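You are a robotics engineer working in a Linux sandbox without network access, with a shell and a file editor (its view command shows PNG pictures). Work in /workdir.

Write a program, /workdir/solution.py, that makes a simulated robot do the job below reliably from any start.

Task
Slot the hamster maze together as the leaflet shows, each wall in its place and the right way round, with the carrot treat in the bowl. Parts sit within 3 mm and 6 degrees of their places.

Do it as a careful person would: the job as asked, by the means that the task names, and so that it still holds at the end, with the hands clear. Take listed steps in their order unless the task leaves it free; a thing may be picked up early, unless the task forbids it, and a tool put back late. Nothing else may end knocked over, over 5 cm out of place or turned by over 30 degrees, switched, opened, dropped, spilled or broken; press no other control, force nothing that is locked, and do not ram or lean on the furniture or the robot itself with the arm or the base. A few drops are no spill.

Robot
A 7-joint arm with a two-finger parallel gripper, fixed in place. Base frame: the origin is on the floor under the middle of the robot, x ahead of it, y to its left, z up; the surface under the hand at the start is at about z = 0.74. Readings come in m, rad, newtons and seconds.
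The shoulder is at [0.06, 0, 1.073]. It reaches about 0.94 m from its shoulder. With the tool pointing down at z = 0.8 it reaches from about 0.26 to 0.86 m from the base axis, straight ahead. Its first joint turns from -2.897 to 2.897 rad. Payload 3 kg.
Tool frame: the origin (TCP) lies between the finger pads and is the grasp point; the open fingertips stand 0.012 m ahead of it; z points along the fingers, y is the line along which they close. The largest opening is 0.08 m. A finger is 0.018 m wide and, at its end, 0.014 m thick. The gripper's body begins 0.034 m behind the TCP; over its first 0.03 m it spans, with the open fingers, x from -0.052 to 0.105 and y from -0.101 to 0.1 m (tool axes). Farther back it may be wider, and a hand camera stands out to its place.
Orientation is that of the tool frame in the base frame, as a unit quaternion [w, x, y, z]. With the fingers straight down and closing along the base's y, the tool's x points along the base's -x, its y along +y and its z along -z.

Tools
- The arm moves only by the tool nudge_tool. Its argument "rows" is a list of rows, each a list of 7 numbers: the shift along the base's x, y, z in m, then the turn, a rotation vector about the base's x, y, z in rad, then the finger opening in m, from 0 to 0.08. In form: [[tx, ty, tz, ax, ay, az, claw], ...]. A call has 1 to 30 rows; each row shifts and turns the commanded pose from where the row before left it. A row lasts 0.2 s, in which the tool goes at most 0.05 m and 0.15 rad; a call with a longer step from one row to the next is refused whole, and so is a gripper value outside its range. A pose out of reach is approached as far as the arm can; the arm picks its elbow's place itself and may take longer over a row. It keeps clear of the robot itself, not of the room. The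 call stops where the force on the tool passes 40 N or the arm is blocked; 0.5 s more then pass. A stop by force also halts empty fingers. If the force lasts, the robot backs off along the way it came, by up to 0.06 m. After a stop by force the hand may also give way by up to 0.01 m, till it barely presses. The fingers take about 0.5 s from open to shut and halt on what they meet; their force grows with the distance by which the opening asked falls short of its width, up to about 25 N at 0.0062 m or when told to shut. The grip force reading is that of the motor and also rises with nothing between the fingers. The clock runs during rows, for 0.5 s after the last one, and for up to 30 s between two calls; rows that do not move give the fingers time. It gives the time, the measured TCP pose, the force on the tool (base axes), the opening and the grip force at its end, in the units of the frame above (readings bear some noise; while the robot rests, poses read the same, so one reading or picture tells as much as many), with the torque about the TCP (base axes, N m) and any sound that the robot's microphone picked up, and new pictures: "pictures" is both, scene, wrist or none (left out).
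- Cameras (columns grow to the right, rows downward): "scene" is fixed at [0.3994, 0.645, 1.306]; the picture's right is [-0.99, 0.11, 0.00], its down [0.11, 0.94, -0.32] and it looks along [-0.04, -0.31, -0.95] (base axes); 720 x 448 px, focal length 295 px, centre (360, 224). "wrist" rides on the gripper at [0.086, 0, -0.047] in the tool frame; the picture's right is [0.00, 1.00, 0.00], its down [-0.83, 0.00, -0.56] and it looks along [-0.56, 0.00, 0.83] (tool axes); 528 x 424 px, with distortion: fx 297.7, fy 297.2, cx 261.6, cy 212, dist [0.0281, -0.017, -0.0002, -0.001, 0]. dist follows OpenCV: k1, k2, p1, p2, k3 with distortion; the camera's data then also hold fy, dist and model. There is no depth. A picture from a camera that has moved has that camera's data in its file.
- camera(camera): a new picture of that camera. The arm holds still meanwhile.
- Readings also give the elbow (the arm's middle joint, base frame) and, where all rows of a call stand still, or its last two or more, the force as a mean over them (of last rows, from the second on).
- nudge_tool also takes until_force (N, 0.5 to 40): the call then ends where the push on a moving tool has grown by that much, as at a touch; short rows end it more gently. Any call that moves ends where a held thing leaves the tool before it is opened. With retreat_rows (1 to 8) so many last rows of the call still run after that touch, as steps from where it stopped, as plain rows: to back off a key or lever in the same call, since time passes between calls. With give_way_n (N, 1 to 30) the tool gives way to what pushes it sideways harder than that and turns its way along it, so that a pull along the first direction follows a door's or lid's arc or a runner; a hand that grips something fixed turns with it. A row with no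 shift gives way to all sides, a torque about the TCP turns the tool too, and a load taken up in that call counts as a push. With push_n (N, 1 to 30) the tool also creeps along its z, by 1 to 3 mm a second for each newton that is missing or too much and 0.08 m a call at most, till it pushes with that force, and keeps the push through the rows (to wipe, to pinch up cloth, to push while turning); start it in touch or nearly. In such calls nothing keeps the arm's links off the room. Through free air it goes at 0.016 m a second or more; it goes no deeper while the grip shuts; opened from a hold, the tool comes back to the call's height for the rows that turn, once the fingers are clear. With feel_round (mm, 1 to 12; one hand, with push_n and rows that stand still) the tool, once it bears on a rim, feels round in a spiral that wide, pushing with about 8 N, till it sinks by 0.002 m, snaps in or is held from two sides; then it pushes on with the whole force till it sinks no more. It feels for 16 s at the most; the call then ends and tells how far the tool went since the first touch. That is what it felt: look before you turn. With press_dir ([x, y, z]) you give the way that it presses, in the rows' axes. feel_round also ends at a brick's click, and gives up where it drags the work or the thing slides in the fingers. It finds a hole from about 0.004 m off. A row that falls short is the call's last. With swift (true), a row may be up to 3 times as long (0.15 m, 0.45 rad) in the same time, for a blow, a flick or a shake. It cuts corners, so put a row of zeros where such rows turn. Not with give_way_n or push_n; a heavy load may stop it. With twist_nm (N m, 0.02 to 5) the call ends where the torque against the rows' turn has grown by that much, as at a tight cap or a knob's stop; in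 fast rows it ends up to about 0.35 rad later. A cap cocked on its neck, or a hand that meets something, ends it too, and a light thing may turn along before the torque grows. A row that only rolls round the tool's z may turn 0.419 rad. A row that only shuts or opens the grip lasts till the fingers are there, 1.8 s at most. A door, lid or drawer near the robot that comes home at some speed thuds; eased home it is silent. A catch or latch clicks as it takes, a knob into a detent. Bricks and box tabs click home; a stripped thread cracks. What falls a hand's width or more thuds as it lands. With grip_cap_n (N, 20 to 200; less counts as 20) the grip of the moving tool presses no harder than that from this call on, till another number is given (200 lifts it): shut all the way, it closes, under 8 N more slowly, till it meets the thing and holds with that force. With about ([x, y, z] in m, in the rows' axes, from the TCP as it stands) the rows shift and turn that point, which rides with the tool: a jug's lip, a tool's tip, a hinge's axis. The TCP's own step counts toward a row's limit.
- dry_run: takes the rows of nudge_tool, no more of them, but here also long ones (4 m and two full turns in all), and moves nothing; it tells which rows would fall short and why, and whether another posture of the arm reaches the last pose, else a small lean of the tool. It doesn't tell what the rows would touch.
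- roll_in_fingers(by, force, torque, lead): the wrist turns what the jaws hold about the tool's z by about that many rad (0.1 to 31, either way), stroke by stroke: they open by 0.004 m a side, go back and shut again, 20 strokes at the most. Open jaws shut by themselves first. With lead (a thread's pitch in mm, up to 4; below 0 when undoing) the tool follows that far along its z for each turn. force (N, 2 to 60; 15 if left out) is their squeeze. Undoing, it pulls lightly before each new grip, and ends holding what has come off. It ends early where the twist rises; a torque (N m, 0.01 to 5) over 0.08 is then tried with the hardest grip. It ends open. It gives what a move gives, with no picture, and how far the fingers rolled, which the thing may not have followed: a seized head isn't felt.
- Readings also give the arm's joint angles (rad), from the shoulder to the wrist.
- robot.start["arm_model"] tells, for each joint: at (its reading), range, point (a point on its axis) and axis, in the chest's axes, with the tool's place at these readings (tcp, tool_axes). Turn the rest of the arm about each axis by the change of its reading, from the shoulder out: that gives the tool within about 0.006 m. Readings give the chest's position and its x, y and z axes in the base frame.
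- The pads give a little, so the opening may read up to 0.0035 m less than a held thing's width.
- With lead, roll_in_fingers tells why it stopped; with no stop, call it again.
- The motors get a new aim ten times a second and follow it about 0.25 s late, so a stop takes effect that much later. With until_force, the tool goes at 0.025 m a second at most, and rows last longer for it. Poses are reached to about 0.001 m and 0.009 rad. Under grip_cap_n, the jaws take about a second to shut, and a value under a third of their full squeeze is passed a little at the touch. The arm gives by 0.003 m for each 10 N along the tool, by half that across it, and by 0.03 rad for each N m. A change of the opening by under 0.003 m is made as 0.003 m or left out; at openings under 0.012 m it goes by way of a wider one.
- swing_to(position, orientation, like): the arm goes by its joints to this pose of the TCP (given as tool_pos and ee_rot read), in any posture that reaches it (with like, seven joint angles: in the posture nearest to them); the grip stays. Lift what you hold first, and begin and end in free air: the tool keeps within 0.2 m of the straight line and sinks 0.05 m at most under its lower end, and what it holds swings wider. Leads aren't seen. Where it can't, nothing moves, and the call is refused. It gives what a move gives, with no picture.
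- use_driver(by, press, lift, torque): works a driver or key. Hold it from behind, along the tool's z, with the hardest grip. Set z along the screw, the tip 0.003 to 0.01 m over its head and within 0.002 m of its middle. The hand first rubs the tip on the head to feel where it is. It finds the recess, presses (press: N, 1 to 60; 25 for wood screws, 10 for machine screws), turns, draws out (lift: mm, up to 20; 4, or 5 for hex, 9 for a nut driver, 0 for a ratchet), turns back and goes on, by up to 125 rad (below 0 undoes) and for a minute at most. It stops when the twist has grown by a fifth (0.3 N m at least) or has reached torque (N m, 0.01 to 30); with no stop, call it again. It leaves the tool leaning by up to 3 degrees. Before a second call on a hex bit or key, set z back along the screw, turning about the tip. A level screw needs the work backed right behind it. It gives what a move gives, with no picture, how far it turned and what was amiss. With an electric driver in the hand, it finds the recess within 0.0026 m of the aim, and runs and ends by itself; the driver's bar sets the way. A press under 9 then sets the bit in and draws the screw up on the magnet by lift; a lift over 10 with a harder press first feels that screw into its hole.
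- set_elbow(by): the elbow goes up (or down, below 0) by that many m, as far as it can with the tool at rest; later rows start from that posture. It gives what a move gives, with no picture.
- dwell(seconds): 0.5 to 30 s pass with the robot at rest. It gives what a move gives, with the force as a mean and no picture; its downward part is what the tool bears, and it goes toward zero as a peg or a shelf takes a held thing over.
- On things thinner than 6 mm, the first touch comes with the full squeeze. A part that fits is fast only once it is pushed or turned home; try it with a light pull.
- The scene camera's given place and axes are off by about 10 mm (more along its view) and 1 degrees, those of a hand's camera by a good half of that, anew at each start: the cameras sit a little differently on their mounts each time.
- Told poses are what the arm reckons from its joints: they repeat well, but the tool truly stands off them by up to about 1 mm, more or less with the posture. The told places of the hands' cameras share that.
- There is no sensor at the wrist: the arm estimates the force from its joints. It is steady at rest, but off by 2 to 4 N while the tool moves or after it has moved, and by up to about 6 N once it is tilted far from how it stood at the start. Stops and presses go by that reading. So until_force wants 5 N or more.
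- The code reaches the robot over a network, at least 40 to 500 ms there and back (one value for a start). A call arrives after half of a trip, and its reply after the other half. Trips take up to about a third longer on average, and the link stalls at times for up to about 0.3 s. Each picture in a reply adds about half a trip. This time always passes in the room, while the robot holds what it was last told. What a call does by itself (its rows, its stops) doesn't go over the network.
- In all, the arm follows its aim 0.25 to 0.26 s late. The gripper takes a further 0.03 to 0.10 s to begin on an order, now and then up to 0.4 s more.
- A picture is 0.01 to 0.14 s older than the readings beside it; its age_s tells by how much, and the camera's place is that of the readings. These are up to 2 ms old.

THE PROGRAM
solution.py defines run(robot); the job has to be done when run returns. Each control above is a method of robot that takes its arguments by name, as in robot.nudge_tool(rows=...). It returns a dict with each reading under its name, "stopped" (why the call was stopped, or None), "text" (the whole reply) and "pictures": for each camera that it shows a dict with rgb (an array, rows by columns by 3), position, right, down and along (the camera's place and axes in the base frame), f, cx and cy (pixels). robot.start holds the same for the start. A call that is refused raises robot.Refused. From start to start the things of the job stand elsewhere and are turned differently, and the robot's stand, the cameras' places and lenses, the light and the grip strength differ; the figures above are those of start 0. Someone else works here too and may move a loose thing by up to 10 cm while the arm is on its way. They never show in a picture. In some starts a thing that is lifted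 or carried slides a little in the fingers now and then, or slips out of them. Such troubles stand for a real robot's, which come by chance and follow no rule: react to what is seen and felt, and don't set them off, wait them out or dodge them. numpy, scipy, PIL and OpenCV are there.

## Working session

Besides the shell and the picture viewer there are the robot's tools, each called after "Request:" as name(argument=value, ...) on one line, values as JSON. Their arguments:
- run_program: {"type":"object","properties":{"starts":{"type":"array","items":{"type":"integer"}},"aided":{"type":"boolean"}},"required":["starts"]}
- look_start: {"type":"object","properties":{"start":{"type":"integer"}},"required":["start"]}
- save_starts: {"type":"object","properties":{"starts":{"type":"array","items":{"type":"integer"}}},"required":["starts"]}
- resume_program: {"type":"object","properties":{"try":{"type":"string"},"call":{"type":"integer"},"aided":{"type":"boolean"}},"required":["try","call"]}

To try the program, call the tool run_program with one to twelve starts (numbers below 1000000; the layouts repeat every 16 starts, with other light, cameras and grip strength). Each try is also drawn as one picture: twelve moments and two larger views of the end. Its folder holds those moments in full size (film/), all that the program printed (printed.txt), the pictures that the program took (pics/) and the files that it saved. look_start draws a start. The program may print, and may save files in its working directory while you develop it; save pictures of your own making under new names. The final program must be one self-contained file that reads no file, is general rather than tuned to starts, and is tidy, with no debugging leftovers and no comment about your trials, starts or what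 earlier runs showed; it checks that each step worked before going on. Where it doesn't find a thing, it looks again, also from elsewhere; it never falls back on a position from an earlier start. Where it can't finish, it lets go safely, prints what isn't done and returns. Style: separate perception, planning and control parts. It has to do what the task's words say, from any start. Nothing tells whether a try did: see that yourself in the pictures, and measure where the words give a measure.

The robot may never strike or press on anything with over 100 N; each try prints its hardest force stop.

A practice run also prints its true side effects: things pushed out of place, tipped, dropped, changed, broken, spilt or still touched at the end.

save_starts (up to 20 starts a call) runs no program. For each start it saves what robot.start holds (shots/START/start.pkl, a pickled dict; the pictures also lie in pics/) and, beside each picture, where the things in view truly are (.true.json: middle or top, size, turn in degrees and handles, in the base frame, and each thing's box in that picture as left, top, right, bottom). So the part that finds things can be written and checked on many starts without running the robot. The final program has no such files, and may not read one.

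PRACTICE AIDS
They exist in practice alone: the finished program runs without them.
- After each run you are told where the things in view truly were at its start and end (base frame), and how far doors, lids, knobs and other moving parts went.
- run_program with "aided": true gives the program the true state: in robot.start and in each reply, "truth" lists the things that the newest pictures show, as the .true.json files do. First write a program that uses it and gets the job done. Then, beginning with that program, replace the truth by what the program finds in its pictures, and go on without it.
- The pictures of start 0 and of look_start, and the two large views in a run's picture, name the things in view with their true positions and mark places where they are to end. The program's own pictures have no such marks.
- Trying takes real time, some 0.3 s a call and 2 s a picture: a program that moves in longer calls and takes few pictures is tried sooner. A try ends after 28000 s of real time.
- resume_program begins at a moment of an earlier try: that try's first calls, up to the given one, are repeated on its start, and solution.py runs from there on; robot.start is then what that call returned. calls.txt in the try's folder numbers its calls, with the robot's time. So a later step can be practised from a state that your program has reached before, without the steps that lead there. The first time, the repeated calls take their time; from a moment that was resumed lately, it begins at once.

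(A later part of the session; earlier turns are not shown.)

```bash
cd /workdir && cat src/70_job.py
```

```text
# ----------------------------------------------------------------------------------------------
# The job
# ----------------------------------------------------------------------------------------------

FLOOR_VIEWS = [viewpoint((0, -0.02, 0), 0.30, 0, -10 * DEG), viewpoint((0.11, -0.04, 0), 0.27, 0, -25 * DEG),
               viewpoint((-0.11, -0.04, 0), 0.27, 0, -25 * DEG), viewpoint((0, -0.02, 0), 0.22, 90 * DEG),
               viewpoint((0, -0.02, 0), 0.22, -45 * DEG)]
RACK_VIEWS = {LONG: camera_at((-0.303, -0.09, 0.235)), CROSS: camera_at((0.14, 0.0, 0.195), -90 * DEG)}
OVERVIEWS = {shape: [viewpoint((x, 0.01, 0), 0.40, 0, lean * DEG, swing * DEG)
                     for lean, swing in ((-3, 16), (-22, -16))]
             for shape, x in ((LONG, -0.15), (CROSS, 0.13))}
SEARCH_PLACES = np.array([(x, y, BOARD_Z) for y in (-0.15, 0.05) for x in (-0.22, 0.17, 0.0, -0.42, 0.38)])
ATTEMPTS = 18
SEATED, SWING_HEIGHT = 0.0025, 0.35


class Job:
    """Builds the maze. It keeps track of where each part is, and has perception, planning and the arm work together.

    `latest` holds the overviews that are still up to date, and `before` those from before a wall was moved.
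    `dropped` tells that the part in work has fallen from the fingers, and `tried` lists the places at which they have
    worked on it since.
    """

    def __init__(self, robot):
        self.start = robot.start
        self.arm, self.reach = Arm(robot), Reach(robot.start)
        self.parts, self.done = leaflet_parts(), []
        self.survey = self.held = None
        self.latest, self.before, self.dropped, self.tried = {}, {}, False, []
        kinds = (self.walls(LONG), RACKS[LONG]), (self.walls(CROSS), RACKS[CROSS]), (self.posts(), POST_STANDS)
        for kind, frames in kinds:
            for part, frame in zip(kind, frames):
                part.frame = frame

    def walls(self, shape):
        return [part for part in self.parts if isinstance(part, Wall) and part.shape is shape]

    def posts(self):
        return [part for part in self.parts if isinstance(part, Post)]

    def others(self, *parts):
        return [box for other in self.parts if other not in parts and other.frame is not None
                for box in other.boxes(other.frame)]

    def alike(self, post):
        return [wall_box(wall.shape, wall.frame, 0.002) for wall in self.walls(LONG) + self.walls(CROSS)
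                if wall.colour == post.colour]

    def obstacles(self, part=None):
        return fixed_boxes() + self.others(part)

    # Getting about

    def way_to(self, goal):
        """The way up, across and down to a pose, over everything on the board.

        Small parts would roll off the table if they fell far or near its edge. So the bowl and the carrot are
        carried low, and a post over the middle of the board.
        """
        arm, part = self.arm, self.held and self.held.part
        corners = [arm.aim, goal]
        if isinstance(part, Post) and abs(goal[0, 3] - arm.aim[0, 3]) > 0.05:
            inner = [shifted(tool, max(-0.01 - tool[1, 3], 0) * EY) for tool in corners]
            corners[1:1] = [tool for tool in inner if self.reach.joints(at_height(tool, 0.22)) is not None]
        way = [arm.aim] + [tool for leg in pairwise(corners) for tool in self.reach.route(*leg, 0.015)]
        sags = (0, self.held.sag) if part else ()
        load = [box for sag in sags for box in part.boxes(shifted(self.held.in_hand, sag * EZ))]
        heights = travel_heights(way, arm.opening, load, self.obstacles(part))
        if isinstance(part, (Bowl, Carrot)):
            return [at_height(tool, z) for tool, z in zip(way, ndimage.maximum_filter1d(heights, 5))] + [goal]
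        corners = [at_height(tool, max(heights.max(), tool[2, 3])) for tool in corners]
        return [corners[0]] + [tool for leg in pairwise(corners) for tool in self.reach.route(*leg)] + [goal]

    def travel(self, goal):
        """Goes to a pose. If a joint comes to its end on the way, the arm is lifted and swung into a better posture."""
        arm = self.arm
        stopped = arm.move(*self.way_to(goal), rest=2)
        if stopped == arm.OUT_OF_REACH and (above := self.reach.easy(at_height(goal, SWING_HEIGHT))) is not None:
            arm.move(*self.reach.lifted(arm.joints, SWING_HEIGHT))
            if arm.tool[2, 3] > SWING_HEIGHT - 0.08:
                arm.swing(above, self.reach.joints(above))
                stopped = arm.move(*self.way_to(goal), rest=2)
        if stopped:
            raise Trouble(f"the arm was stopped on its way ({stopped})")
        arm.settle()

    def go_to_look(self, tools):
        """Goes to the first of these poses that can be reached, or near it."""
        for tool in tools:
            tool = self.reach.easy(tool)
            if tool is not None:
                least, = travel_heights([tool], self.arm.opening, [], self.obstacles())
                return self.travel(at_height(tool, max(tool[2, 3], least)))
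        raise Trouble("a place to look from is out of reach")

    def look(self, part=None):
        return self.survey.sighted(self.survey.view(self.arm.look(), self.others(part)))

    def look_at(self, point, distance, yaw, part=None, swing=0.0):
        """A view of a point, with the wrist near a given yaw, from where nothing known is in the way if that can be."""
        tools = [viewpoint(point, distance, yaw + turn * DEG, lean * DEG, swing)
                 for lean in (0, -24) for turn in (0, 30, -30, 60, -60, 90, -90)]
        around = point + 0.01 * np.array([EX, -EX, EY, -EY])
        self.go_to_look(sorted(tools, key=lambda tool: hidden(self.others(part), tool @ MOUNT, around).sum()))
        return self.look(part)

    def look_twice(self, part, distance):
        point, yaw = apply(part.frame, part.middle), yaw_of(self.arm.aim)
        return [self.look_at(point, distance, yaw, part, swing * DEG) for swing in (-20, 20)]

    def overview(self, rack, part=None):
        """Two views of the maze and a rack, always from the same places. They also show whether anything has slid."""
        pictures = []
        for tool in OVERVIEWS[rack]:
            self.go_to_look([tool])
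            pictures.append(self.arm.look())
        move = self.survey.follow(pictures, self.others(part))
        self.set_board(self.survey.board)
        for placed in self.done:
            placed.frame = move @ placed.frame
        self.latest = {rack: [self.survey.view(picture, self.others(part)) for picture in pictures]}
        return [self.survey.sighted(view) for view in self.latest[rack]]

    # Finding things

    def set_board(self, board):
        self.arm.frame = self.reach.board = board

    def find_maze_floor(self):
        """Finds the board roughly in the first pictures, and then exactly from several places over the maze floor."""
        arm = self.arm
        pictures = [Picture(self.start["pictures"][name], arm.gap) for name in ("scene", "wrist")]
        self.set_board(find_board(pictures, arm.tool))
        for _ in range(3):
            pictures = []
            for tool in FLOOR_VIEWS:
                self.go_to_look([tool, FLOOR_VIEWS[0]])
                pictures.append(arm.look())
                if len(pictures) == 1:
                    self.set_board(match_floor(pictures[0], arm.frame))
            boards = [arm.frame @ pose(grooves * (GROOVE_Y[1] - GROOVE_Y[0]) * EY) for grooves in (0, -1, 1)]
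            surveys = [Survey(pictures, board, self.others()) for board in boards]
            self.survey = max(surveys, key=lambda survey: survey.quality)
            self.set_board(self.survey.board)
            if self.survey.quality > 0.65:
                arm.skew = self.survey.skew
                return
        raise Trouble("The maze floor was not found.")

    def read_rack(self, shape):
        """Tells which wall stands where in a rack, and which way round. Of two alike, the inner one goes first."""
        views = self.overview(shape)
        self.go_to_look([RACK_VIEWS[shape]])
        close = self.look()
        walls, slots = self.walls(shape), RACKS[shape]
        colours = np.array([wall_colour(close, shape, slot) for slot in slots])
        misfit = np.linalg.norm(np.array([PAINTS[wall.colour] for wall in walls])[:, None] - colours, axis=2)
        in_order = np.outer(range(len(walls)), range(len(slots)))
        for wall, k in zip(walls, linear_sum_assignment(misfit - 1e-6 * in_order)[1]):
            wall.frame = slots[k]
        for wall in walls:
            for view in views + [close]:
                view.blockers = self.others(wall) + finger_boxes(view.tool, view.picture.gap, 0.001)
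            frame, _ = place_in_slot(views + [close], shape, wall.frame)
            wall.frame = wall.rest = right_way_round(wall, close, frame)

    def read_stands(self):
        """Tells which post is in which stand."""
        self.go_to_look([viewpoint(np.mean([stand[:3, 3] for stand in POST_STANDS], axis=0) + 0.066 * EZ, 0.22)])
        view = self.look()
        redness = [hues(view.colours(apply(stand, POST_HEAD_Z * EZ))[0])[0] for stand in POST_STANDS]
        for post in self.posts():
            post.frame = POST_STANDS[(np.argmax if post.colour == "red" else np.argmin)(redness)]

    def find_small(self, part, near):
        """Looks for the bowl, the carrot or a post, first near a point and then all over the board."""
        locate = {Bowl: locate_bowl, Carrot: locate_carrot, Post: locate_post}[type(part)]
        for place in sorted(SEARCH_PLACES, key=lambda place: np.linalg.norm(place - near)):
            views = []
            for swing in (-12, 12) if isinstance(part, Post) else (0,):
                self.go_to_look([viewpoint(place, 0.3 + 0.04 * isinstance(part, Post), swing=swing * DEG)])
                views.append(self.look(part))
            spots = head_spots(part, self.alike(part), *views) if isinstance(part, Post) else ground_spots(part, *views)
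            for spot in spots[:3]:
                close = [self.look_at(spot, 0.18, 30 * DEG, part, swing * DEG) for swing in (-15, 15)]
                frame, share = locate(part, views + close, spot)
                if share > 0.4:
                    return frame
        return None

    def read_slot(self, wall, slot):
        """The pose of a wall that stands in a rack slot."""
        views = self.overview(wall.shape, wall)
        self.go_to_look([RACK_VIEWS[wall.shape]])
        return place_in_slot(views + [self.look(wall)], wall.shape, slot)[0]

    def find_wall(self, wall, last):
        """Looks for a wall where it was left, wherever its paint newly shows, and where else it may have fallen.

        A wall that slips out of the fingers as it is lifted usually drops back into its slot.
        """
        overviews = {rack: self.overview(rack, wall) for rack in self.before}
        views = overviews[wall.shape]
        if self.dropped and still_there(wall, views, self.before[wall.shape]):
            return slot_at(wall.rest)
        leads = [] if self.dropped else [last]
        leads += [search_wall(wall, overviews[rack], before) for rack, before in self.before.items()]
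        for rough in leads + [at_height(last, BOARD_Z), wall.rest, wall.home]:
            if (frame := self.look_over(wall, views, rough)) is not None:
                return frame
        return None

    def look_over(self, wall, views, rough):
        """The pose of a wall that is near a rough pose, from these views and closer ones, or None."""
        middle = apply(rough, wall.middle)
        for yaw, enough in ((30, 0.65), (-60, 0.5)) if on_table(middle) else ():
            views = views + [self.look_at(middle, 0.27, yaw * DEG, wall, swing * DEG) for swing in (-22, 22)]
            frame, share = locate_wall(wall, views, rough)
            if share > enough:
                return frame
        return None

    def find(self, part):
        """Finds a part again, beginning where it was last seen."""
        last, part.frame = part.frame, None
        if isinstance(part, Wall):
            frame, self.dropped = self.find_wall(part, last), False
            racked = frame is not None and slot_at(frame) is not None
            part.frame = self.read_slot(part, slot_at(frame)) if racked else frame
        elif last is None:
            part.frame = self.find_small(part, SEARCH_PLACES[int(isinstance(part, Carrot))])
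        else:
            self.overview(LONG)
            part.frame = self.find_small(part, apply(last, part.middle))
        if part.frame is None:
            raise Trouble(f"the {part.name} was not found")

    def check(self, part):
        """Looks whether a part is where it was left, and notes its pose. Returns whether it is."""
        if isinstance(part, Carrot):
            bowl = self.parts[0]
            return carrot_in_bowl(part, self.look_at(part.frame[:3, 3], 0.16, yaw_of(self.arm.aim), part), bowl.frame)
        looks = ([partial(self.overview, part.shape, part), partial(self.look_twice, part, 0.27)]
                 if isinstance(part, Wall) else [partial(self.look_twice, part, 0.17)])
        for look in looks:
            frame, share = confirm(part, look(), part.frame)
            if share > 0.3:
                part.frame = frame
                return True
        return False

    # Moving a part

    def clasp(self, part):
        if self.arm.grip(0.0):
            raise Trouble(f"the {part.name} stood in the way of a finger")
        if not part.least_gap < self.arm.gap < 1.5 * part.width:
            raise Trouble(f"the {part.name} is not in the fingers")

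    def take(self, part, hold):
        """Grips a part and lifts it. A part that is not held in a rack is first checked to be still there.

        A wall is looked at once it is up: had it turned in the fingers, its end would drag the rack along.
        """
        arm, self.latest = self.arm, {}
        arm.opening = open_width(part)
        self.travel(shifted(part.frame @ hold, 0.042 * (part.frame[:3, 2] if isinstance(part, Wall) else EZ)))
        if not isinstance(part, Wall):
            view = self.survey.view(arm.look(), self.others(part))
            if view.shows(box_points(part.boxes(part.frame)[-1], 0.005)).mean() > 0.8:
                spread = (0.001, 0.001, 0.0003, 0, 0, 0)
                frame, share = fit_pose(cues_of(part, [view]), [part.frame], spread, part.middle)
                if share < 0.3:
                    raise Trouble(f"the {part.name} is no longer where it was")
                part.frame = frame
                arm.move(shifted(frame @ hold, 0.030 * EZ), rest=0)
        if arm.move(part.frame @ hold, pace=0.01, until_force=6):
            raise Trouble(f"the fingers met something at the {part.name}")
        self.clasp(part)
        if not isinstance(part, Wall):
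            part.rest = as_held(part, part.frame, hold)
        self.held = follow(part, self.survey.view(arm.look(), []))
        arm.move(shifted(arm.aim, way_out(part)), pace=0.008, rest=0)
< truncated lines 285-425 >
...d)
        self.carry_over(goal, part.entry)
        self.release(self.seat(goal, part.entry))

    # After a mishap

    def handy_slots(self, wall):
        """The free rack slots, first those from which a wall can be carried home."""
        def rank(slot):
            return self.planned_at(wall, slot, self.plan_home) is None, np.linalg.norm(slot[:2, 3])

        return sorted(free_slots(wall, self.others(wall)), key=rank)

    def rack(self):
        """Stands the held wall in the rack. It is first pressed on a rail, which sets it level in the fingers.

        The hand is allowed a little less room than in planning, as no grip comes out exactly as planned.
        """
        arm, wall, depth = self.arm, self.held.part, RAIL_Z - BOARD_Z
        in_hands = self.held.in_hand, self.held.gripped
        for along, in_hand, slot in product((0, 0.02, -0.02), in_hands, self.handy_slots(wall)):
            self.held.in_hand, hold, slot = in_hand, inverse(in_hand), slot @ pose(along * EX)
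            if feasible(slot @ hold, [wall.width + LOOSE], self.obstacles(wall), self.reach, margin=0.004):
                break
        else:
            raise Trouble(f"no slot can be reached with the {wall.name}")
        on_rail = slot @ pose((0, np.mean(RAIL_SIDES), depth))
        self.carry_over(on_rail, 0.0)
        arm.lower((on_rail @ hold)[2, 3] - 0.012, 6.0)
        arm.press(10.0)
        wall.frame, on_corner = on_rail, arm.tool[2, 3] > RAIL_Z + wall.shape.height + FINGERTIP + 0.005
        view = self.survey.view(arm.look(), [])
        self.held = Held(wall, clamped(wall, inverse(view.tool) @ on_rail)) if on_corner else follow(wall, view)
        arm.move(shifted(arm.aim, 0.008 * EZ), pace=0.008, rest=2)
        self.seat(slot, depth)
        self.release(slot)
        if on_corner:
            raise Trouble("it hung by a corner, and was left to tip into its slot")
        wall.frame = self.read_slot(wall, slot)

    def set_down(self):
        """Lowers the held part where it is until it rests on something, and lets go."""
        arm = self.arm
        arm.lower((at_height(self.held.part.home, TABLE_Z) @ inverse(self.held.in_hand))[2, 3], 5.0)
        self.release(arm.tool @ self.held.in_hand)

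    def put_back(self):
        """Puts a small part back where it was taken from."""
        part = self.held.part
        self.carry_over(part.rest, part.entry)
        if isinstance(part, Post) and tilt(part.rest) < 10 * DEG:
            self.release(self.seat(part.rest, part.entry + 0.002))
        else:
            self.set_down()

    def let_go(self):
        """Frees the hand after a mishap. Returns whether the part's place is known afterwards."""
        arm, part = self.arm, self.held and self.held.part
        try:
            if isinstance(part, Wall) and part.least_gap < arm.gap < 1.5 * part.width:
                self.rack()
                return True
            if part and arm.gap > part.least_gap:
                (self.set_down if isinstance(part, Wall) else self.put_back)()
        except Trouble as trouble:
            print(f"{part.name}: {trouble}")
            if self.held and arm.gap > part.least_gap:
                self.set_down()
        self.dropped = self.held is not None
        if self.dropped:
            part.frame, self.held = arm.tool @ self.held.in_hand, None
        arm.grip(min(arm.gap + 0.02, WIDE_OPEN))
        arm.move(at_height(arm.aim, max(arm.aim[2, 3], 0.16)))
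        return False

    # Small parts that can't be taken where they are

    def planned_at(self, part, frame, plan):
        """The plan that there would be for a part if it were at another pose."""
        frame, part.frame = part.frame, frame
        result = plan(part)
        part.frame = frame
        return result

    def rake(self, part, plan):
        """Slides a small part to a place for which there is a plan, with a post that then goes back where it was."""
        arm = self.arm
        post = min((post for post in self.posts() if post is not part),
                   key=lambda post: np.linalg.norm(post.frame[:3, 3] - part.frame[:3, 3]))
        obstacles = fixed_boxes() + self.others(part, post)
        rakes = list(islice(plan_rakes(part, post, obstacles, self.reach), 12))
        if not rakes:
            raise Trouble(f"the {part.name} can't be reached")
        hold, way, end = next((rake for rake in rakes if self.planned_at(part, rake[2], plan)), rakes[0])
        self.take(post, hold)
        self.carry_over(way[0], BOWL_HEIGHT)
        self.bring(shifted(way[0], (BOWL_HEIGHT + 0.01) * EZ), 2)
        if not arm.lower((way[0] @ inverse(self.held.in_hand))[2, 3]):
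            arm.move(*(shifted(arm.aim, frame[:3, 3] - way[0][:3, 3]) for frame in way[1:]), pace=0.03, until_force=7)
            part.frame = end
        self.put_back()

    def rearrange(self, part, plan):
        """Puts a part down anew as planned, or first slides it to where that can be done."""
        planned = plan(part)
        if planned:
            hold, goal = planned
            self.take(part, hold)
            self.travel(shifted(goal @ inverse(self.held.in_hand), 0.015 * EZ))
            self.set_down()
        else:
            self.rake(part, plan)
        return False

    # Fallen walls

    def plan_pinch(self, wall):
        return plan_pinch(wall, free_slots(wall, self.others(wall)), self.obstacles(wall), self.reach)

    def plan_lifting(self, wall, holds_of):
        @cache
        def places():
            return [place for place in trestle_places(wall, self.survey.floor, obstacles)
                    if self.planned_at(wall, place, self.plan_pinch)]

        obstacles = self.obstacles(wall)
        return plan_lifting(holds_of(wall, obstacles), places, obstacles, self.reach) if lying(wall.frame) else None

    def lift_clear(self):
        """Raises the held wall a little, and aside if it would catch on something on its way up."""
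        arm, wall = self.arm, self.held.part
        raised = shifted(arm.aim, 0.015 * EZ)
        aside = way_up(raised, arm.gap, wall_box(wall.shape, self.held.in_hand), self.obstacles(wall))
        if arm.move(raised, shifted(raised, aside + 0.005 * EZ), pace=0.008, until_force=6):
            raise Trouble(f"the {wall.name} is caught on something")

    def pinch(self, wall, tool, opening, hold):
        """Takes a fallen wall by its faces and stands it in the rack. It lines up with the fingers as they rise."""
        arm = self.arm
        arm.opening = opening
        self.travel(shifted(tool, APPROACH * wall.frame[:3, 2]))
        if arm.move(tool, pace=0.01, until_force=6):
            raise Trouble(f"the fingers met something at the {wall.name}")
        arm.grip(0.0)
        arm.move(shifted(tool, 0.015 * EZ), pace=0.008)
        if arm.move(shifted(arm.aim, -wall.shape.height * tool[2, 2] * EZ), pace=0.01, until_force=6):
            raise Trouble(f"the {wall.name} is caught on something")
        self.clasp(wall)
        self.held = Held(wall, inverse(hold))
        self.lift_clear()
        self.rack()

    def lay_on_trestle(self, wall, tool, hold, width, place):
        """Lifts a lying wall by its edges onto the standing walls, where it can be taken by its faces."""
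        arm = self.arm
        arm.opening = edge_opening(width)
        self.travel(shifted(tool, 0.04 * EZ))
        tool = shifted(tool, difference(arm.aim, self.look(wall).tool)[0])
        if arm.move(shifted(tool, 0.008 * EZ), pace=0.01, until_force=6):
            raise Trouble(f"the fingers met something at the {wall.name}")
        arm.lower(tool[2, 3] - 0.006, 5.0, pace=0.001)
        arm.grip(0.0)
        if abs(arm.gap - width) > 0.005:
            raise Trouble(f"the {wall.name} is not in the fingers")
        self.held = Held(wall, inverse(hold))
        arm.move(shifted(arm.aim, 0.008 * EZ), pace=0.008)
        self.lift_clear()
        self.carry_over(place, 0.0)
        self.set_down()
        self.follow_up(wall)

    def touch(self, first):
        """Brings the shut fingers down beside a fallen wall."""
        self.arm.opening = 0.0
        self.travel(shifted(first, 0.04 * EZ))
        if self.arm.move(first, pace=0.008, until_force=6):
            raise Trouble("the fingers met something on their way down")

    def back_off(self, way):
        back = shifted(self.arm.aim, -0.004 * way)
        self.arm.move(back, shifted(back, 0.04 * EZ), pace=0.01, rest=0)

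    def shove(self, wall, path, end):
        """Pushes a fallen wall along with the shut fingers."""
        arm = self.arm
        self.touch(path[0])
        arm.move(*path[1:], pace=0.004, until_force=6)
        wall.frame = shifted(end, difference(arm.aim, path[-1])[0] * (1, 1, 0))
        self.back_off(unit(difference(path[1], path[0])[0]))
        self.follow_up(wall)

    def right(self, wall, arc, way):
        """Presses on the end of a wedged wall and takes it upright, so that it drops into its slot."""
        arm = self.arm
        self.touch(shifted(arc[0], -RUN_UP * way))
        arm.move(shifted(arc[0], RUN_UP * way), pace=0.002, until_force=6)
        arm.rub([shifted(arm.aim, difference(tool, arc[0])[0]) for tool in arc[1:]], 7.0, way)
        self.back_off(way)
        self.find(wall)

    def follow_up(self, wall):
        """Looks where a fallen wall has got to after it was moved."""
        frame = self.look_over(wall, self.overview(wall.shape, wall), wall.frame)
        if frame is None:
            raise Trouble(f"the {wall.name} is not where it was put")
        wall.frame = frame

    def remedies(self, wall):
        """Steps toward standing a fallen wall in its rack again: the surest means first, or a shove that allows it."""
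        obstacles, others = self.obstacles(wall), self.others(wall)
        if planned := plan_righting(wall, obstacles, self.reach):
            yield self.right, planned
        shoves = plan_shoves(wall, obstacles, self.reach)
        for plan, act in ((self.plan_pinch, self.pinch),
                          (partial(self.plan_lifting, holds_of=edge_holds), self.lay_on_trestle),
                          (partial(self.plan_lifting, holds_of=slit_holds), self.lay_on_trestle)):
            if planned := plan(wall):
                yield act, planned
            if planned := next((shove for shove in shoves if self.planned_at(wall, shove[1], plan)), None):
                yield self.shove, planned
        least = openness(wall, wall.frame, others) + MM
        if shoves := [(path, end) for path, end in shoves if len(path) < 12 and openness(wall, end, others) > least]:
            yield self.shove, max(shoves, key=lambda shove: openness(wall, shove[1], others))

    def rescue(self, wall):
        """Takes one step with a fallen wall. What has been tried twice at the same place is passed over."""
        if CROSS not in self.before:
            self.before[CROSS] = self.overview(CROSS, wall)
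        self.latest, middle = {}, apply(wall.frame, wall.middle)
        tries = sum(np.linalg.norm(place - middle) < 0.005 for place in self.tried)
        remedies = list(islice(self.remedies(wall), tries // 2 + 1))
        if not remedies:
            raise Trouble(f"the {wall.name} can't be reached")
        self.tried.append(middle)
        act, planned = remedies[tries // 2 % len(remedies)]
        act(wall, *planned)

    # The order of work

    def advance(self, part):
        """Takes one step toward bringing a part home. Returns whether its place is known afterwards."""
        obstacles = self.obstacles(part)
        if isinstance(part, (Wall, Post)) and above_home(part, self.survey.floor):
            (self.press_home if isinstance(part, Wall) else self.straighten)(part)
            return self.check(part)
        if isinstance(part, Wall):
            if slot_at(part.frame) is None:
                self.rescue(part)
                return True
            if not self.before or abs((inverse(part.rest) @ part.frame)[1, 3]) > 0.01:
                self.before = {part.shape: self.latest.get(part.shape) or self.overview(part.shape)}
            part.rest = part.frame
        if isinstance(part, Bowl) and tilt(part.frame) > 50 * DEG:
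            return self.rearrange(part, lambda bowl: plan_tipping(bowl, obstacles, self.reach))
        if plan := self.plan_home(part):
            self.carry_home(part, *plan)
            return self.check(part)
        if isinstance(part, Post):
            places = [place for place in resting_places(part, obstacles)
                      if self.planned_at(part, place, self.plan_home)]
            return self.rearrange(part, lambda post: plan_carry(post, holds(post), places, obstacles, self.reach))
        if not isinstance(part, Wall):
            self.rake(part, self.plan_home)
            return False
        for slot in self.handy_slots(part):
            if plan := plan_carry(part, holds(part), [slot], obstacles, self.reach):
                self.take(part, plan[0])
                self.rack()
                return True
        raise Trouble(f"the {part.name} can't be reached")

    def fit(self, part, known=True):
        """Brings a part home, whatever happens to it on the way. Returns whether it is there."""
        known, self.before, self.tried = known and part.frame is not None, {}, []
        for attempt in range(ATTEMPTS + 1):
            try:
                if not known:
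                    self.find(part)
                if at_home(part, self.survey.floor):
                    return True
                if attempt < ATTEMPTS:
                    known = self.advance(part)
            except Trouble as trouble:
                print(f"{part.name}: {trouble}")
                known = self.let_go()
                if part.frame is None:
                    break
        return False

    def recheck_posts(self):
        """Work on one post can tip the other in its hole, so each is looked at again after the other was touched."""
        for post in self.posts() * 3:
            seen = self.check(post)
            if seen and at_home(post, self.survey.floor):
                return
            self.done.remove(post)
            if not self.fit(post, seen):
                return
            self.done.append(post)

    def prepare(self):
        self.find_maze_floor()
        for shape in (CROSS, LONG):
            self.read_rack(shape)
        self.read_stands()

    def build(self):
        self.prepare()
        for part in self.parts:
            if part not in self.done:
                if not self.fit(part):
                    break
                self.done.append(part)
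        else:
            self.recheck_posts()
        self.go_to_look(FLOOR_VIEWS)


def run(robot):
    job = Job(robot)
    try:
        job.build()
    except Trouble as trouble:
        print(trouble)
    left = [part.name for part in job.parts if part not in job.done]
    print(f"Not in place: {', '.join(left)}." if left else "The maze is complete.")
```

```bash
cd /workdir && sed -n 283,428p src/70_job.py
```

```text
        self.held = follow(part, self.survey.view(arm.look(), []))
        arm.move(shifted(arm.aim, way_out(part)), pace=0.008, rest=0)
        if isinstance(self.held, HeldWall):
            arm.move(shifted(arm.aim, 0.1 * EZ))
            self.watch_load()

    def carry_over(self, goal, height):
        self.travel(shifted(goal, (height + self.held.sag + 0.01) * EZ) @ inverse(self.held.in_hand))

    def release(self, frame):
        arm, part, self.held = self.arm, self.held.part, None
        part.frame = frame
        arm.grip(max(arm.gap, part.width) + LOOSE)
        arm.move(shifted(arm.aim, 0.04 * EZ), pace=0.01, rest=0)

    def watch_load(self):
        """Looks how the held part sits in the fingers. Returns the view."""
        part = self.held.part
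        if self.arm.gap < part.least_gap:
            raise Trouble("it slipped out of the fingers")
        view = self.survey.view(self.arm.look(), self.others(part))
        if not self.held.measure(view):
            raise Trouble("it slid in the fingers")
        return view

    def sight_load(self):
        """Where the held part is now."""
        part, view = self.held.part, self.watch_load()
        frame = view.tool @ self.held.in_hand
        view.blockers += part.boxes(frame)
        over_floor = ground_level(frame[:3, 3]) == 0
        part.frame = self.survey.sighted(view, floor=over_floor, rails=not over_floor).tool @ self.held.in_hand
        return part.frame

    def bring(self, target, rounds):
        """Moves the held part to a pose, by sight."""
        arm = self.arm
        for _ in range(rounds):
            frame = self.sight_load()
            shift, turn = difference(target, frame)
            if np.abs(shift[:2]).max() < 0.0003 and np.abs(turn).max() < 0.15 * DEG and abs(shift[2]) < 0.002:
                break
            if arm.move(shifted(turned(arm.aim, turn, frame[:3, 3]), shift), pace=0.015, rest=2, until_force=12):
                raise Trouble("it met something on its way")

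    # Setting a part into its place

    def work_in(self, goal, along, across):
        """Rubs the held part to and fro under a light push so that it drops in."""
        tool, yaw = self.arm.aim, 0.3 * across / 0.1 * isinstance(self.held.part, Wall)
        steps = [(0, across, 0), (along, 0, yaw), (0, -across, 0), (-along, 0, -yaw), (0, across / 2, 0), (0, 0, 0)]
        way = [shifted(turned(tool, turn * EZ, goal[:3, 3]), goal[:3, :2] @ (x, y)) for x, y, turn in steps]
        self.arm.rub(way, 5.0)

    def rises(self, goal):
        """How far each lower corner of the held part is above its place."""
        part = self.held.part
        if isinstance(part, Wall):
            return apply(inverse(goal) @ self.sight_load(), np.outer((-1, 1), part.shape.half * EX))[:, 2]
        return np.full(2, (self.arm.tool @ self.held.in_hand)[2, 3] - goal[2, 3])

    def sink(self, goal, entry):
        """Pushes the held part down into its place for as long as it makes headway. Returns its corners' rises."""
        arm, part = self.arm, self.held.part
        force, rises = 9.0 if isinstance(part, Wall) else 6.0, np.full(2, np.inf)
        for tries_left in (3, 2, 1, 0):
            seated = (goal @ inverse(self.held.in_hand))[2, 3]
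            if arm.aim[2, 3] < seated + 0.025 or not arm.lower(seated + 0.008, force):
                arm.lower(seated - 0.005, force, pace=0.002)
            before, rises = rises, self.rises(goal)
            caught_on_end = entry < 0.02 and np.ptp(rises) > 0.004
            stuck = rises.sum() > before.sum() - 0.002 and not caught_on_end
            if rises.max() < SEATED or isinstance(part, Post) or stuck or not tries_left:
                break
            if caught_on_end:
                nudge = (0.0012 * np.sign(rises[0] - rises[1]), 0, 0.004)
                arm.move(shifted(arm.aim, goal[:3, :3] @ nudge), rest=2)
            elif rises.max() < min(entry - 0.004, 0.025):
                self.work_in(goal, 0.0005, 0.0005)
            else:
                self.work_in(goal, 0.0012, 0.0015)
        return rises

    def seat(self, goal, entry):
        """Sets the held part, from above, into a place that it enters by `entry`. Returns the pose it has got to.

        A wall that sticks deep in the other walls' slits is left there, as drawing it out would lift them too.
        """
        arm, part = self.arm, self.held.part
        hover = shifted(goal, (entry + 0.004) * EZ)
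        for along, across in np.array(part.aims) * MM:
            self.bring(hover @ pose((along, across, 0)), 3)
            if isinstance(part, Carrot):
                arm.lower((goal @ inverse(self.held.in_hand))[2, 3])
                return goal
            rises = self.sink(goal, entry)
            if rises.max() < (SEATED if isinstance(part, Wall) else entry / 2):
                return goal
            if rises.max() < entry / 3 or rises.min() < SEATED and rises.max() < min(entry, 0.012) - 0.0015:
                return part.frame
            arm.move(shifted(arm.aim, (entry + 0.008 - rises.min()) * EZ), pace=0.01, rest=2)
        if isinstance(part, Wall):
            self.overview(part.shape, part)
        raise Trouble(f"the {part.name} does not go into its place")

    def press_home(self, wall):
        """Presses on a wall that stands too high in its place, its higher end first, and feels how high it is then."""
        arm, home, rises = self.arm, nearest_home(wall, self.survey.floor), []
        arm.opening = 0.0
        spots = [(wall.shape.bays[k], 0, wall.shape.height + FINGERTIP) for k in (0, -1)]
        for spot in sorted(spots, key=lambda spot: -apply(wall.frame, spot)[2]):
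            top = apply(home, spot)
            tool = min((tool_down(top, yaw * DEG) for yaw in range(-135, 180, 45)),
                       key=lambda tool: strain(shifted(tool, 0.004 * EZ), [0.0], self.obstacles(wall), self.reach)
                       + awkward(tool, self.reach))
            self.travel(at_height(tool, apply(wall.frame, spot)[2] + 0.02))
            arm.lower(top[2] - 0.004, 12.0)
            arm.press(15.0)
            rises.append(arm.tool[2, 3] - top[2])
            arm.move(shifted(arm.aim, 0.02 * EZ), rest=0)
        wall.frame = shifted(home, max(*rises, 0.0) * EZ)

    def straighten(self, post):
        """Sets a post that leans in its hole upright, by shutting the fingers on its head."""
        arm, home = self.arm, nearest_home(post, self.survey.floor)
        yaw = np.arctan2(post.frame[1, 2], post.frame[0, 2])
        tool = min((tool_down(apply(home, POST_HEAD_Z * EZ), yaw + turn) for turn in (0, np.pi)),
                   key=lambda tool: awkward(tool, self.reach))
        arm.opening = post.width + 0.024
        self.travel(shifted(tool, 0.04 * EZ))
        miss = difference(arm.aim, self.look().tool)[0]
        arm.move(shifted(tool, miss), pace=0.01, until_force=6)
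        arm.grip(0.0)
        arm.grip(post.width + LOOSE)
        arm.move(shifted(arm.aim, 0.04 * EZ), pace=0.01, rest=0)
        post.frame = home

    def plan_home(self, part):
        candidates = [(cost, hold) for cost, hold in holds(part) if in_sight(part, hold)]
        return plan_carry(part, candidates, homes(part, self.survey.floor), self.obstacles(part), self.reach)

    def carry_home(self, part, hold, goal):
        self.take(part, hold)
        self.carry_over(goal, part.entry)
        self.release(self.seat(goal, part.entry))
```

```bash
cd /workdir && cat src/60_arm.py; cat sl.sh; cat mkres.py; cat d_one.py
```

```text
# ----------------------------------------------------------------------------------------------
# Control
# ----------------------------------------------------------------------------------------------

class Arm:
    """Moves the tool. Poses and forces are in `frame`: the base frame at first, later the board's.

    `skew` is the turn by which the tool stands off its told poses. `commanded` is a told pose in the base frame.
    """

    GIVE, TURN_A_ROW, OUT_OF_REACH = 0.0004, 0.14, "out of reach"

    def __init__(self, robot):
        self.robot, self.reply = robot, robot.start
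        self.frame, self.skew = np.eye(4), np.zeros(3)
        self.commanded = tool_pose(self.reply)
        self.opening = min(self.reply["finger_gap"], 0.08)

    @property
    def tool(self):
        return inverse(self.frame) @ turned(tool_pose(self.reply), self.skew)

    @property
    def aim(self):
        return inverse(self.frame) @ turned(self.commanded, self.skew)

    @property
    def force(self):
        return self.frame[:3, :3].T @ self.reply.get("mean force", self.reply["contact_force"])

    @property
    def gap(self):
        return self.reply["finger_gap"]

    @property
    def joints(self):
        return np.array(self.reply["joint angles"])

    def as_told(self, target):
        return turned(self.frame @ target, -self.skew)

    def call(self, control, **arguments):
        try:
            return control(**arguments)
        except self.robot.Refused as refusal:
            self.commanded = tool_pose(self.reply)
            raise Trouble(f"the robot refused a call ({refusal})") from refusal

    def move(self, *poses, pace=0.04, rest=1, **options):
        """Goes straight through the poses at up to `pace` m a row. Returns why it was stopped, or None."""
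        rows = []
        for goal in map(self.as_told, poses):
            shift, rotvec = difference(goal, self.commanded)
            count = max(1, int(np.ceil(max(np.linalg.norm(shift) / pace, np.linalg.norm(rotvec) / self.TURN_A_ROW))))
            shares = np.r_[0.5, np.ones(count - 1), 0.5] / count if count > 1 else [1.0]
            rows += [[*(share * shift), *(share * rotvec), self.opening] for share in shares]
            self.commanded = goal
        rows = np.array(rows + [[0] * 6 + [self.opening]] * rest, float)
        for part in np.array_split(rows, -(-len(rows) // 30)):
            self.reply = self.call(self.robot.nudge_tool, rows=part.tolist(), **options)
            stopped = self.reply["stopped"] or (self.OUT_OF_REACH if self.OUT_OF_REACH in self.reply["text"] else None)
            if stopped:
                self.commanded = tool_pose(self.reply)
                if "left the tool" in stopped:
                    raise Trouble("it slipped out of the fingers")
                return stopped
        return None

    def swing(self, target, joints):
        """Goes to a pose by the joints, into the posture that is nearest to the given one."""
        goal = self.as_told(target)
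        x, y, z, w = Rotation.from_matrix(goal[:3, :3]).as_quat().tolist()
        self.reply = self.call(self.robot.swing_to, position=goal[:3, 3].tolist(), orientation=[w, x, y, z],
                               like=joints.tolist())
        self.commanded = tool_pose(self.reply)

    def lower(self, z, force=6.0, pace=0.005):
        """Goes straight down to a height, or until the tool meets something. Returns whether it met something."""
        return bool(self.move(at_height(self.aim, z), pace=pace, until_force=force))

    def rub(self, poses, force, way=-EZ):
        """Goes through the poses while it presses one way with a steady force."""
        way = self.frame[:3, :3] @ way
        self.move(*poses, push_n=force, press_dir=way.tolist(), rest=2)
        self.commanded = shifted(tool_pose(self.reply), force * self.GIVE * way)

    def press(self, force):
        self.rub([self.aim] * 8, force)

    def grip(self, opening):
        self.opening = opening
        return self.move()

    def settle(self):
        """In free air: brings the elbow back up if it has wandered aside, and the tool to its aim if it has drifted."""
        if abs(self.joints[2]) > 0.7:
            self.reply = self.call(self.robot.set_elbow, by=0.2)
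        aim, (shift, turn) = self.aim, difference(self.aim, self.tool)
        if np.linalg.norm(shift) > 0.0015 or np.linalg.norm(turn) > 0.7 * DEG:
            self.commanded = tool_pose(self.reply)
            self.move(aim, rest=2)

    def look(self):
        return Picture(self.call(self.robot.camera, camera="wrist")["pictures"]["wrist"], self.gap)


#!/bin/bash
# short log from a call number on: sl.sh try from [to]
awk -v a=$2 -v b=${3:-9999} '/^   #/{n=substr($1,2)+0} n>=a && n<=b' runs/$1/log.txt | grep -v "^   #\|measure\|sight\|rises\|overview" | sed 's/TRUE c/T/; s/ tilt.*//; s/  */ /g' | cut -c1-${W:-140}
"""mkres.py TRY CALL [extra.py]: dev build that resumes from a logged state."""
import sys,pickle,base64,glob,os
os.system('./build.sh dev')
d=glob.glob(f'runs/{sys.argv[1]}')[0]; call=int(sys.argv[2]); L=pickle.load(open(d+'/log.pkl','rb'))
st=L['state'][call]
import numpy as np
import re
before=None; txt=open(d+'/log.txt').read(); txt=txt[:txt.index(f'#{max(n for n in map(int,re.findall(r"#(\d+) ",txt)) if n<=call)} ')]
if 'wall' in txt[txt.rindex('== '):].split('\n')[0] and ' take' in txt[txt.rindex('== '):]:
    ks=[int(k) for k in re.findall(r'overview pics (\d+) (\d+)',txt[:txt.rindex(' take')])[-1]]
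    n=int(re.search(r'#(\d+) ',txt[txt.rindex(' take'):]).group(1))
    before=dict(logs=[L['log'][k] for k in ks],frames=L['state'][n-1]['frames']); print('before',ks)
if int(os.path.basename(d)[:3])<=57:
    for F in [st['frames']]+([before['frames']] if before else []): F[9],F[10]=F[10],F[9]
blob=base64.b64encode(pickle.dumps(dict(before=before,call=call,survey={**L['survey'],'board':st.get('board',L['survey']['board']),'floor':np.eye(4) if st.get('floor') is None else st['floor']},frames=st['frames'],start=L['start']))).decode()
s=open('solution.py').read()+f"\n_RESUME = {blob!r}\n"
for f in sys.argv[3:]: s+=open(f).read()
open('solution.py','w').write(s); print(os.path.basename(d),[int(x[2]) for x in st['frames']])

COUNT = 1
def _one(self):
    for part in [p for p in self.parts if p not in self.done][:COUNT]:
        if not self.fit(part, part.frame is not None and KNOWN): break
        self.done.append(part)
Job.build = _one
KNOWN = True
```

```bash
cd /workdir && W=170 ./sl.sh 076_start260 160 220 | head -120
```

```text
>> yellow long wall: it slid in the fingers
 rack
>> yellow long wall: it slipped out of the fingers
 in slot pic65 [-332. 111. -16.] 0.20
 in slot pic65 [-302.9 111. -16. ] 0.88
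 search pic65 c[-300.9 -27.9 -0.4] yaw -0.3 roll 91.4 pitch 0.1
 locate pic67 0.79 c[-299.6 -29.2 0.1] yaw -0.2 roll 90.1 pitch -0.0
 found pic67 c[-299.6 -29.2 0.1] yaw -0.2 roll 90.1 pitch -0.0 
 trestle [-178. -8.7 12.2] [-127. 127.5 0.1] hold[121.5 12. 20. ] width 23
 locate pic74 0.74 c[-112.2 69.4 72.3] yaw -89.6 roll 89.9 pitch -0.0
 pinch c[-112.2 69.4 72.3] yaw -89.6 roll 89.9 pitch -0.0 hold[ 0. 0. 62.] roll 58
>> yellow long wall: the yellow long wall is caught on something
```

```bash
cd /workdir && awk '/^   #/{n=substr($1,2)+0} n>=158 && n<=218' runs/076_start260/log.txt | cut -c1-200 | grep -v "^ *overview" | head -120; ls runs/076_start260 runs/076_start260/film; cat tl.py | head -60
```

```text
   #158 nudge t273 at[-302.4  111.3   45.7] off[ 0.7  0.3 -0.3] [ 0.1  0.3 -0.2] F[-3.   0.4  0.2] gap 24.1 q3 0.53 w-0.5,0.9 
   #159 nudge t274 at[-302.4  111.1   45.8] off[ 0.8  0.1 -0.2] [ 0.1  0.3 -0. ] F[-3.  -0.4  0.2] gap 4.0 q3 0.53 w-0.5,0.9 
   #161 nudge t276 at[-302.6  110.9   60.2] off[ 0.6 -0.1 -0.8] [ 0.2  0.3 -0.2] F[-2.3  0.1  0.2] gap 4.0 q3 0.54 w-0.5,1.0 
   #162 nudge t278 at[-302.5  111.3  160.6] off[ 0.6  0.3 -0.4] [ 0.2  0.2 -0.2] F[-3.3  0.9 -1.2] gap 4.0 q3 0.59 w-0.5,1.1 
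  pic59 measure True slid [0.1 0.  0. ] [0.  0.1 0. ]
   #164 nudge t282 at[  1.6 -18.3 111.6] off[ 0.8  0.7 -0.4] [ 0.3  0.3 -0.6] F[-2.8  0.7 -0.8] gap 4.0 q3 0.56 w-0.4,0.8 
   #165 nudge t283 at[  0.8 -19.3 111.7] off[-0.  -0.3 -0.3] [-0.3  0.2  0.4] F[-1.8  0.5 -0.6] gap 4.0 q3 0.56 w-0.4,0.8 
  pic60 measure True slid [-0.8  0.  -0.1] [ 0.  -0.3  0. ]
  sight c[ -0.6 -19.1  91. ] yaw 0.5 roll -0.2 pitch 0.7 
   #167 nudge t286 at[  1.2 -19.6  66. ] off[ 0.  -0.7  0. ] [-0.3 -0.   0.4] F[-2.4  1.4  1.4] gap 4.0 q3 0.51 w-0.5,0.8 
  pic61 measure True slid [-0.9  0.  -0.1] [ 0.  -0.4  0. ]
  sight c[  0.  -19.8  45.3] yaw -0.0 roll -0.0 pitch -0.2 
   #169 nudge t288 at[  0.9 -18.6  66.1] off[-0.3 -0.5  0.4] [-0.3 -0.2  0.4] F[-2.3  0.3  0.7] gap 4.0 q3 0.51 w-0.5,0.8 
  pic62 measure True slid [-0.9  0.  -0.1] [ 0.  -0.3  0. ]
  sight c[ -0.3 -18.9  45.3] yaw -0.0 roll -0.0 pitch -0.2 
   #171 nudge t289 at[  2.2 -18.6  64.8] off[ 0.5 -0.4 -0.6] [0.1 0.1 0.4] F[-4.2  2.   1. ] gap 4.0 q3 0.51 w-0.5,0.7 
   #172 nudge t291 at[  1.4 -18.7  59.9] off[-0.3 -0.5 15. ] [-0.2 -0.2  0.6] F[-3.3  0.6 -0.2] gap 4.0 q3 0.50 w-0.5,0.7 TOUCH
  pic63 measure False slid [-0.9  0.  -0.1] [ 0.  -0.3  0. ]
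>> yellow long wall: it slid in the fingers
 rack
   #174 nudge t297 at[-301.6   16.7  177.2] off[-0.   0.5  0.2] [ 0.1  0.1 -0. ] F[-2.2  2.2 -0.6] gap 4.0 q3 0.69 w-0.4,0.9 
   #175 nudge t300 at[-301.2   16.7  122.8] off[ 0.4  0.5 74.8] [ 0.1  0.1 -0. ] F[-3.7  0.9  0.6] gap 0.0 q3 0.64 w-0.5,0.8 row 12: the held thing left the tool; the com
>> yellow long wall: it slipped out of the fingers
   #176 nudge t301 at[-301.4   16.8  122.8] off[-0.2  0.1 -0. ] [0. 0. 0.] F[-3.6  0.8  0.8] gap 20.2 q3 0.64 w-0.5,0.8 
   #177 nudge t302 at[-301.2   16.9  160. ] off[-0.   0.1 -0. ] [-0.  0.  0.] F[-3.5 -0.7  0.7] gap 20.2 q3 0.67 w-0.4,0.9 
   #178 nudge t306 at[-63.9 -68.7 300.8] off[-0.1 -0.7  0.2] [-0.   0.1  0.3] F[-2.6  0.8 -0. ] gap 20.2 q3 0.48 w0.2,1.3 
   #180 nudge t309 at[-238.5   37.9  307.9] off[ 0.  -0.2 -0.7] [0.  0.1 0. ] F[-1.9  0.8 -1.2] gap 20.2 q3 0.44 w-0.5,1.9 
 in slot pic65 [-332.  111.  -16.] 0.20
 in slot pic65 [-302.9  111.   -16. ] 0.88
 search pic65 c[-300.9  -27.9   -0.4] yaw -0.3 roll 91.4 pitch 0.1
   #182 nudge t318 at[-344.9  -95.6  177.8] off[ 0.6 -0.7 -0.4] [-0.4  0.2  0.1] F[-3.2  0.8 -1. ] gap 20.2 q3 0.59 w-0.7,0.8 
   #184 nudge t321 at[-220.4  -23.1  178.5] off[ 0.2 -0.3  0.4] [0.2 0.1 0.2] F[-3.3  0.9  0.4] gap 20.2 q3 0.67 w0.0,1.1 
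 locate pic67 0.79 c[-299.6  -29.2    0.1] yaw -0.2 roll 90.1 pitch -0.0
 found pic67 c[-299.6  -29.2    0.1] yaw -0.2 roll 90.1 pitch -0.0 
   #186 nudge t329 at[205.8 -80.  300. ] off[-0.9 -0.5 -0.6] [-0.1  0.1 -0. ] F[-3.9  1.2  0.8] gap 20.2 q3 0.37 w-0.1,1.6 
   #188 nudge t332 at[ 29.9   9.9 309. ] off[-0.  -0.5  0.3] [ 0.1 -0.1 -0.2] F[-1.9 -0.4 -1.4] gap 20.2 q3 0.26 w-0.5,1.7 
 trestle [-178.    -8.7   12.2] [-127.   127.5    0.1] hold[121.5  12.   20. ] width 23 tilt 0 to c[-112.   71.   72.] yaw -90.0 roll 90.0 pitch -0.0
   #190 nudge t356 at[-178.4   -9.7   52.4] off[-0.4 -1.   0.2] [ 0.2  0.1 -0.1] F[-2.2  0.9  0.2] gap 34.9 q3 0.41 w-0.4,0.6 
   #192 nudge t358 at[-178.9   -8.1   20.9] off[-0.5 -0.2  0.8] [ 0.2  0.1 -0.1] F[-3.4  1.   0.2] gap 34.9 q3 0.38 w-0.4,0.6 
   #193 nudge t362 at[-178.3   -8.7    6.5] off[ 0.2 -0.9  0.4] [ 0.2  0.1 -0.1] F[-1.3 -0.1  1.9] gap 34.9 q3 0.36 w-0.4,0.6 
   #194 nudge t363 at[-178.3   -8.7    6.6] off[ 0.2 -0.9  0.5] [ 0.2  0.1 -0.1] F[-1.4 -0.3  1.9] gap 22.0 q3 0.36 w-0.4,0.6 
   #195 nudge t364 at[-178.8   -8.7   14.4] off[-0.3 -0.8  0.3] [ 0.2 -0.1 -0.1] F[-3.3  1.  -1.3] gap 22.0 q3 0.37 w-0.4,0.6 
   #196 nudge t367 at[-178.6   -8.2   34.3] off[-0.1 -0.3  0.2] [ 0.2 -0.1 -0.1] F[-2.3 -0.7 -1.9] gap 22.0 q3 0.39 w-0.4,0.6 
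   #197 nudge t372 at[-91.1 -51.4 134.1] off[-0.1 -0.9  0.1] [ 0.1 -0.2  0.2] F[-2.1 -0.4  0.3] gap 22.0 q3 0.19 w-0.1,0.7 
   #198 nudge t375 at[-91.3 -51.8  81.3] off[-0.3 -1.3 86.3] [ 0.1 -0.2  0.3] F[-3.4  2.7  1.2] gap 22.0 q3 0.20 w-0.2,0.6 TOUCH
   #199 nudge t376 at[-91.2 -51.   81.7] off[0.1 0.8 0.4] [0. 0. 0.] F[-3.3  3.7  0.8] gap 31.0 q3 0.20 w-0.2,0.6 
   #200 nudge t378 at[-91.6 -51.9 121.9] off[-0.4 -0.1  0.6] [-0.1 -0.  -0. ] F[-3.1  1.4 -2.3] gap 31.0 q3 0.21 w-0.1,0.7 
   #201 nudge t382 at[-63.5 -68.1 300.8] off[ 0.3 -0.2  0.2] [-0.2 -0.  -0.3] F[-3.4  0.6 -1.8] gap 31.0 q3 0.45 w0.2,1.3 
   #203 nudge t385 at[-238.5   37.7  309. ] off[-0.  -0.4  0.4] [-0.  -0.2 -0.3] F[-3.   0.4 -2.2] gap 31.0 q3 0.42 w-0.5,1.9 
   #205 nudge t388 at[-157.3    2.9  247.7] off[ 0.2  0.3 -0.2] [-0.1 -0.  -0.3] F[-3.3 -0.1 -0.7] gap 31.0 q3 0.47 w-0.6,0.8 
   #207 nudge t391 at[-40.9  46.1 247.1] off[ 0.1  0.2 -0.8] [-0.  -0.  -0.1] F[-2.5  0.5 -0.8] gap 31.0 q3 0.55 w-0.1,1.6 
 locate pic74 0.74 c[-112.2   69.4   72.3] yaw -89.6 roll 89.9 pitch -0.0
 pinch c[-112.2   69.4   72.3] yaw -89.6 roll 89.9 pitch -0.0  hold[ 0.  0. 62.] roll 58
   #209 nudge t426 at[-171.9   69.6   72.2] off[-0.7  0.6 -0.2] [ 0.2 -0.  -0.1] F[-0.8  2.1 -1.5] gap 42.1 q3 0.06 w-1.1,1.3 
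   #210 nudge t428 at[-133.2   69.7   72. ] off[ 0.   0.4 -0.3] [ 0.2 -0.  -0.1] F[-3.2  0.9 -1.5] gap 42.1 q3 0.04 w-1.1,1.2 
   #211 nudge t430 at[-131.6   70.7   77.8] off[1.7 1.4 5.5] [-0.1 -1.3 -0. ] F[-0.1  1.2  9.7] gap 11.5 q3 0.03 w-1.2,1.3 
   #212 nudge t431 at[-129.9   70.6   91.7] off[3.3 1.3 4.4] [-0.1 -1.2  0.1] F[3.7 1.3 7.1] gap 6.1 q3 0.04 w-1.1,1.3 
   #213 nudge t433 at[-131.5   70.7  100. ] off[  1.7   1.4 -30.9] [-0.2 -0.9  0.1] F[-1.3  0.6  2.6] gap 3.6 q3 0.04 w-1.1,1.3 TOUCH
>> yellow long wall: the yellow long wall is caught on something
   #214 nudge t434 at[-133.4   70.2   98.1] off[-1.9 -0.5 -1.9] [ 0.3  1.  -0.1] F[-1.   1.3 -0.1] gap 23.8 q3 0.04 w-1.1,1.2 
   #215 nudge t435 at[-133.8   69.4  159.1] off[-2.3 -1.3 -0.9] [ 0.3  1.  -0.1] F[-1.3  1.1 -0.5] gap 23.8 q3 0.05 w-1.1,1.3 
   #216 nudge t439 at[-65.2 -69.  299.2] off[-1.4 -1.1 -1.4] [-0.1  1.  -0.3] F[-4.5  0.6  0.6] gap 23.8 q3 0.28 w0.2,1.3 
   #217 nudge t440 at[-63.7 -68.1 300.7] off[ 0.1 -0.2  0.1] [-0.   0.1 -0.4] F[-2.6  0.6  0.3] gap 23.8 q3 0.28 w0.2,1.3 
runs/076_start260:
calls.txt
film
film.png
log.pkl
log.txt
pics
printed.txt
solution.py

runs/076_start260/film:
00_0s.png
01_28s.png
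02_57s.png
03_99s.png
04_127s.png
05_163s.png
06_207s.png
07_263s.png
08_356s.png
09_577s.png
10_728s.png
11_920s.png
import pickle,json,glob,time,sys,numpy as np
from sol import *
from PIL import Image
np.set_printoptions(precision=2,suppress=True,linewidth=170)
LAY={0:(-127,-614,-45),1:(-127,-714,-45),2:(-127,-564,-90),3:(-177,-664,-45),4:(-277,-664,-45),5:(-227,-664,-45),6:(-227,-664,-45),7:(-177,-664,-45),8:(-227,-664,-45),9:(-127,-614,-45),10:(-177,-614,-45),11:(-127,-614,-45),12:(-127,-664,-45),13:(-77,-614,-90),14:(-227,-614,-45),15:(-127,-614,-45)}
def trueboard(i):
    x,y,a=LAY[i%16]; return pose((0,0,.765),a*DEG*EZ)@pose((-x*MM,-y*MM,0))
def err(T,ref=np.eye(4)):
    d,r=difference(inverse(ref)@T,np.eye(4)); return np.r_[d*1000,r/DEG]
class Run:
    def __init__(s,name):
        s.dir=glob.glob(f'/workdir/runs/{name}*')[0]; d=pickle.load(open(s.dir+'/log.pkl','rb')); s.log=d['log']
        s.sv=Survey.__new__(Survey); s.sv.floor=np.eye(4); s.sv.skew=np.zeros(3); s.sv.__dict__.update(d['survey']); s.start=int(s.dir.split('start')[-1].split('_')[0])
    def pic(s,k):
        e=s.log[k]; p=dict(list(e['pictures'].values())[0]); p['rgb']=cv2.imdecode(p['rgb'],1); return Picture(p,e['gap'])
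    def parts(s,k):
        P=leaflet_parts()
        F=list(s.log[k]['frames'])
        if F[9][0]!=P[9].name: F[9],F[10]=F[10],F[9]
        for p,(n,f) in zip(P,F): p.frame=f
        return P
    def view(s,k,but=None):
        P=s.parts(k)
        if k>4: s.sv.board=s.log[k].get('board',s.sv.board); s.sv.floor=s.log[k]['floor']
        return s.sv.view(s.pic(k),[b for i,p in enumerate(P) if p.frame is not None and i!=but for b in p.boxes(p.frame)])
    def truth(s,k,name):
        return [dict(t,c=apply(inverse(s.sv.board),t['centre'])*1000) for t in s.log[k]['truth'] or [] if name in t['name']]
def sheet(ims,out='v/a.png',cols=3,scale=1):
    ims=[cv2.resize(np.clip(i,0,255).astype(np.uint8),None,fx=scale,fy=scale,interpolation=cv2.INTER_CUBIC if scale>1 else cv2.INTER_AREA) for i in ims]
    h=max(i.shape[0] for i in ims); w=max(i.shape[1] for i in ims); M=np.zeros((h*(-(-len(ims)//cols)),w*min(cols,len(ims)),3),np.uint8)
    for k,i in enumerate(ims): M[k//cols*h:k//cols*h+i.shape[0],k%cols*w:k%cols*w+i.shape[1]]=i if i.ndim==3 else i[...,None]
    Image.fromarray(M).save(out)
def dots(view,pts,im=None,col=(255,0,255),scale=1):
    im=cv2.resize(view.picture.rgb,None,fx=scale,fy=scale,interpolation=cv2.INTER_CUBIC) if im is None else im
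    for x,y in (view.picture.project(view.eye,pts)+.5)*scale-.5:
        if 0<=x<im.shape[1]-1 and 0<=y<im.shape[0]-1: im[int(round(y)),int(round(x))]=col
    return im
```

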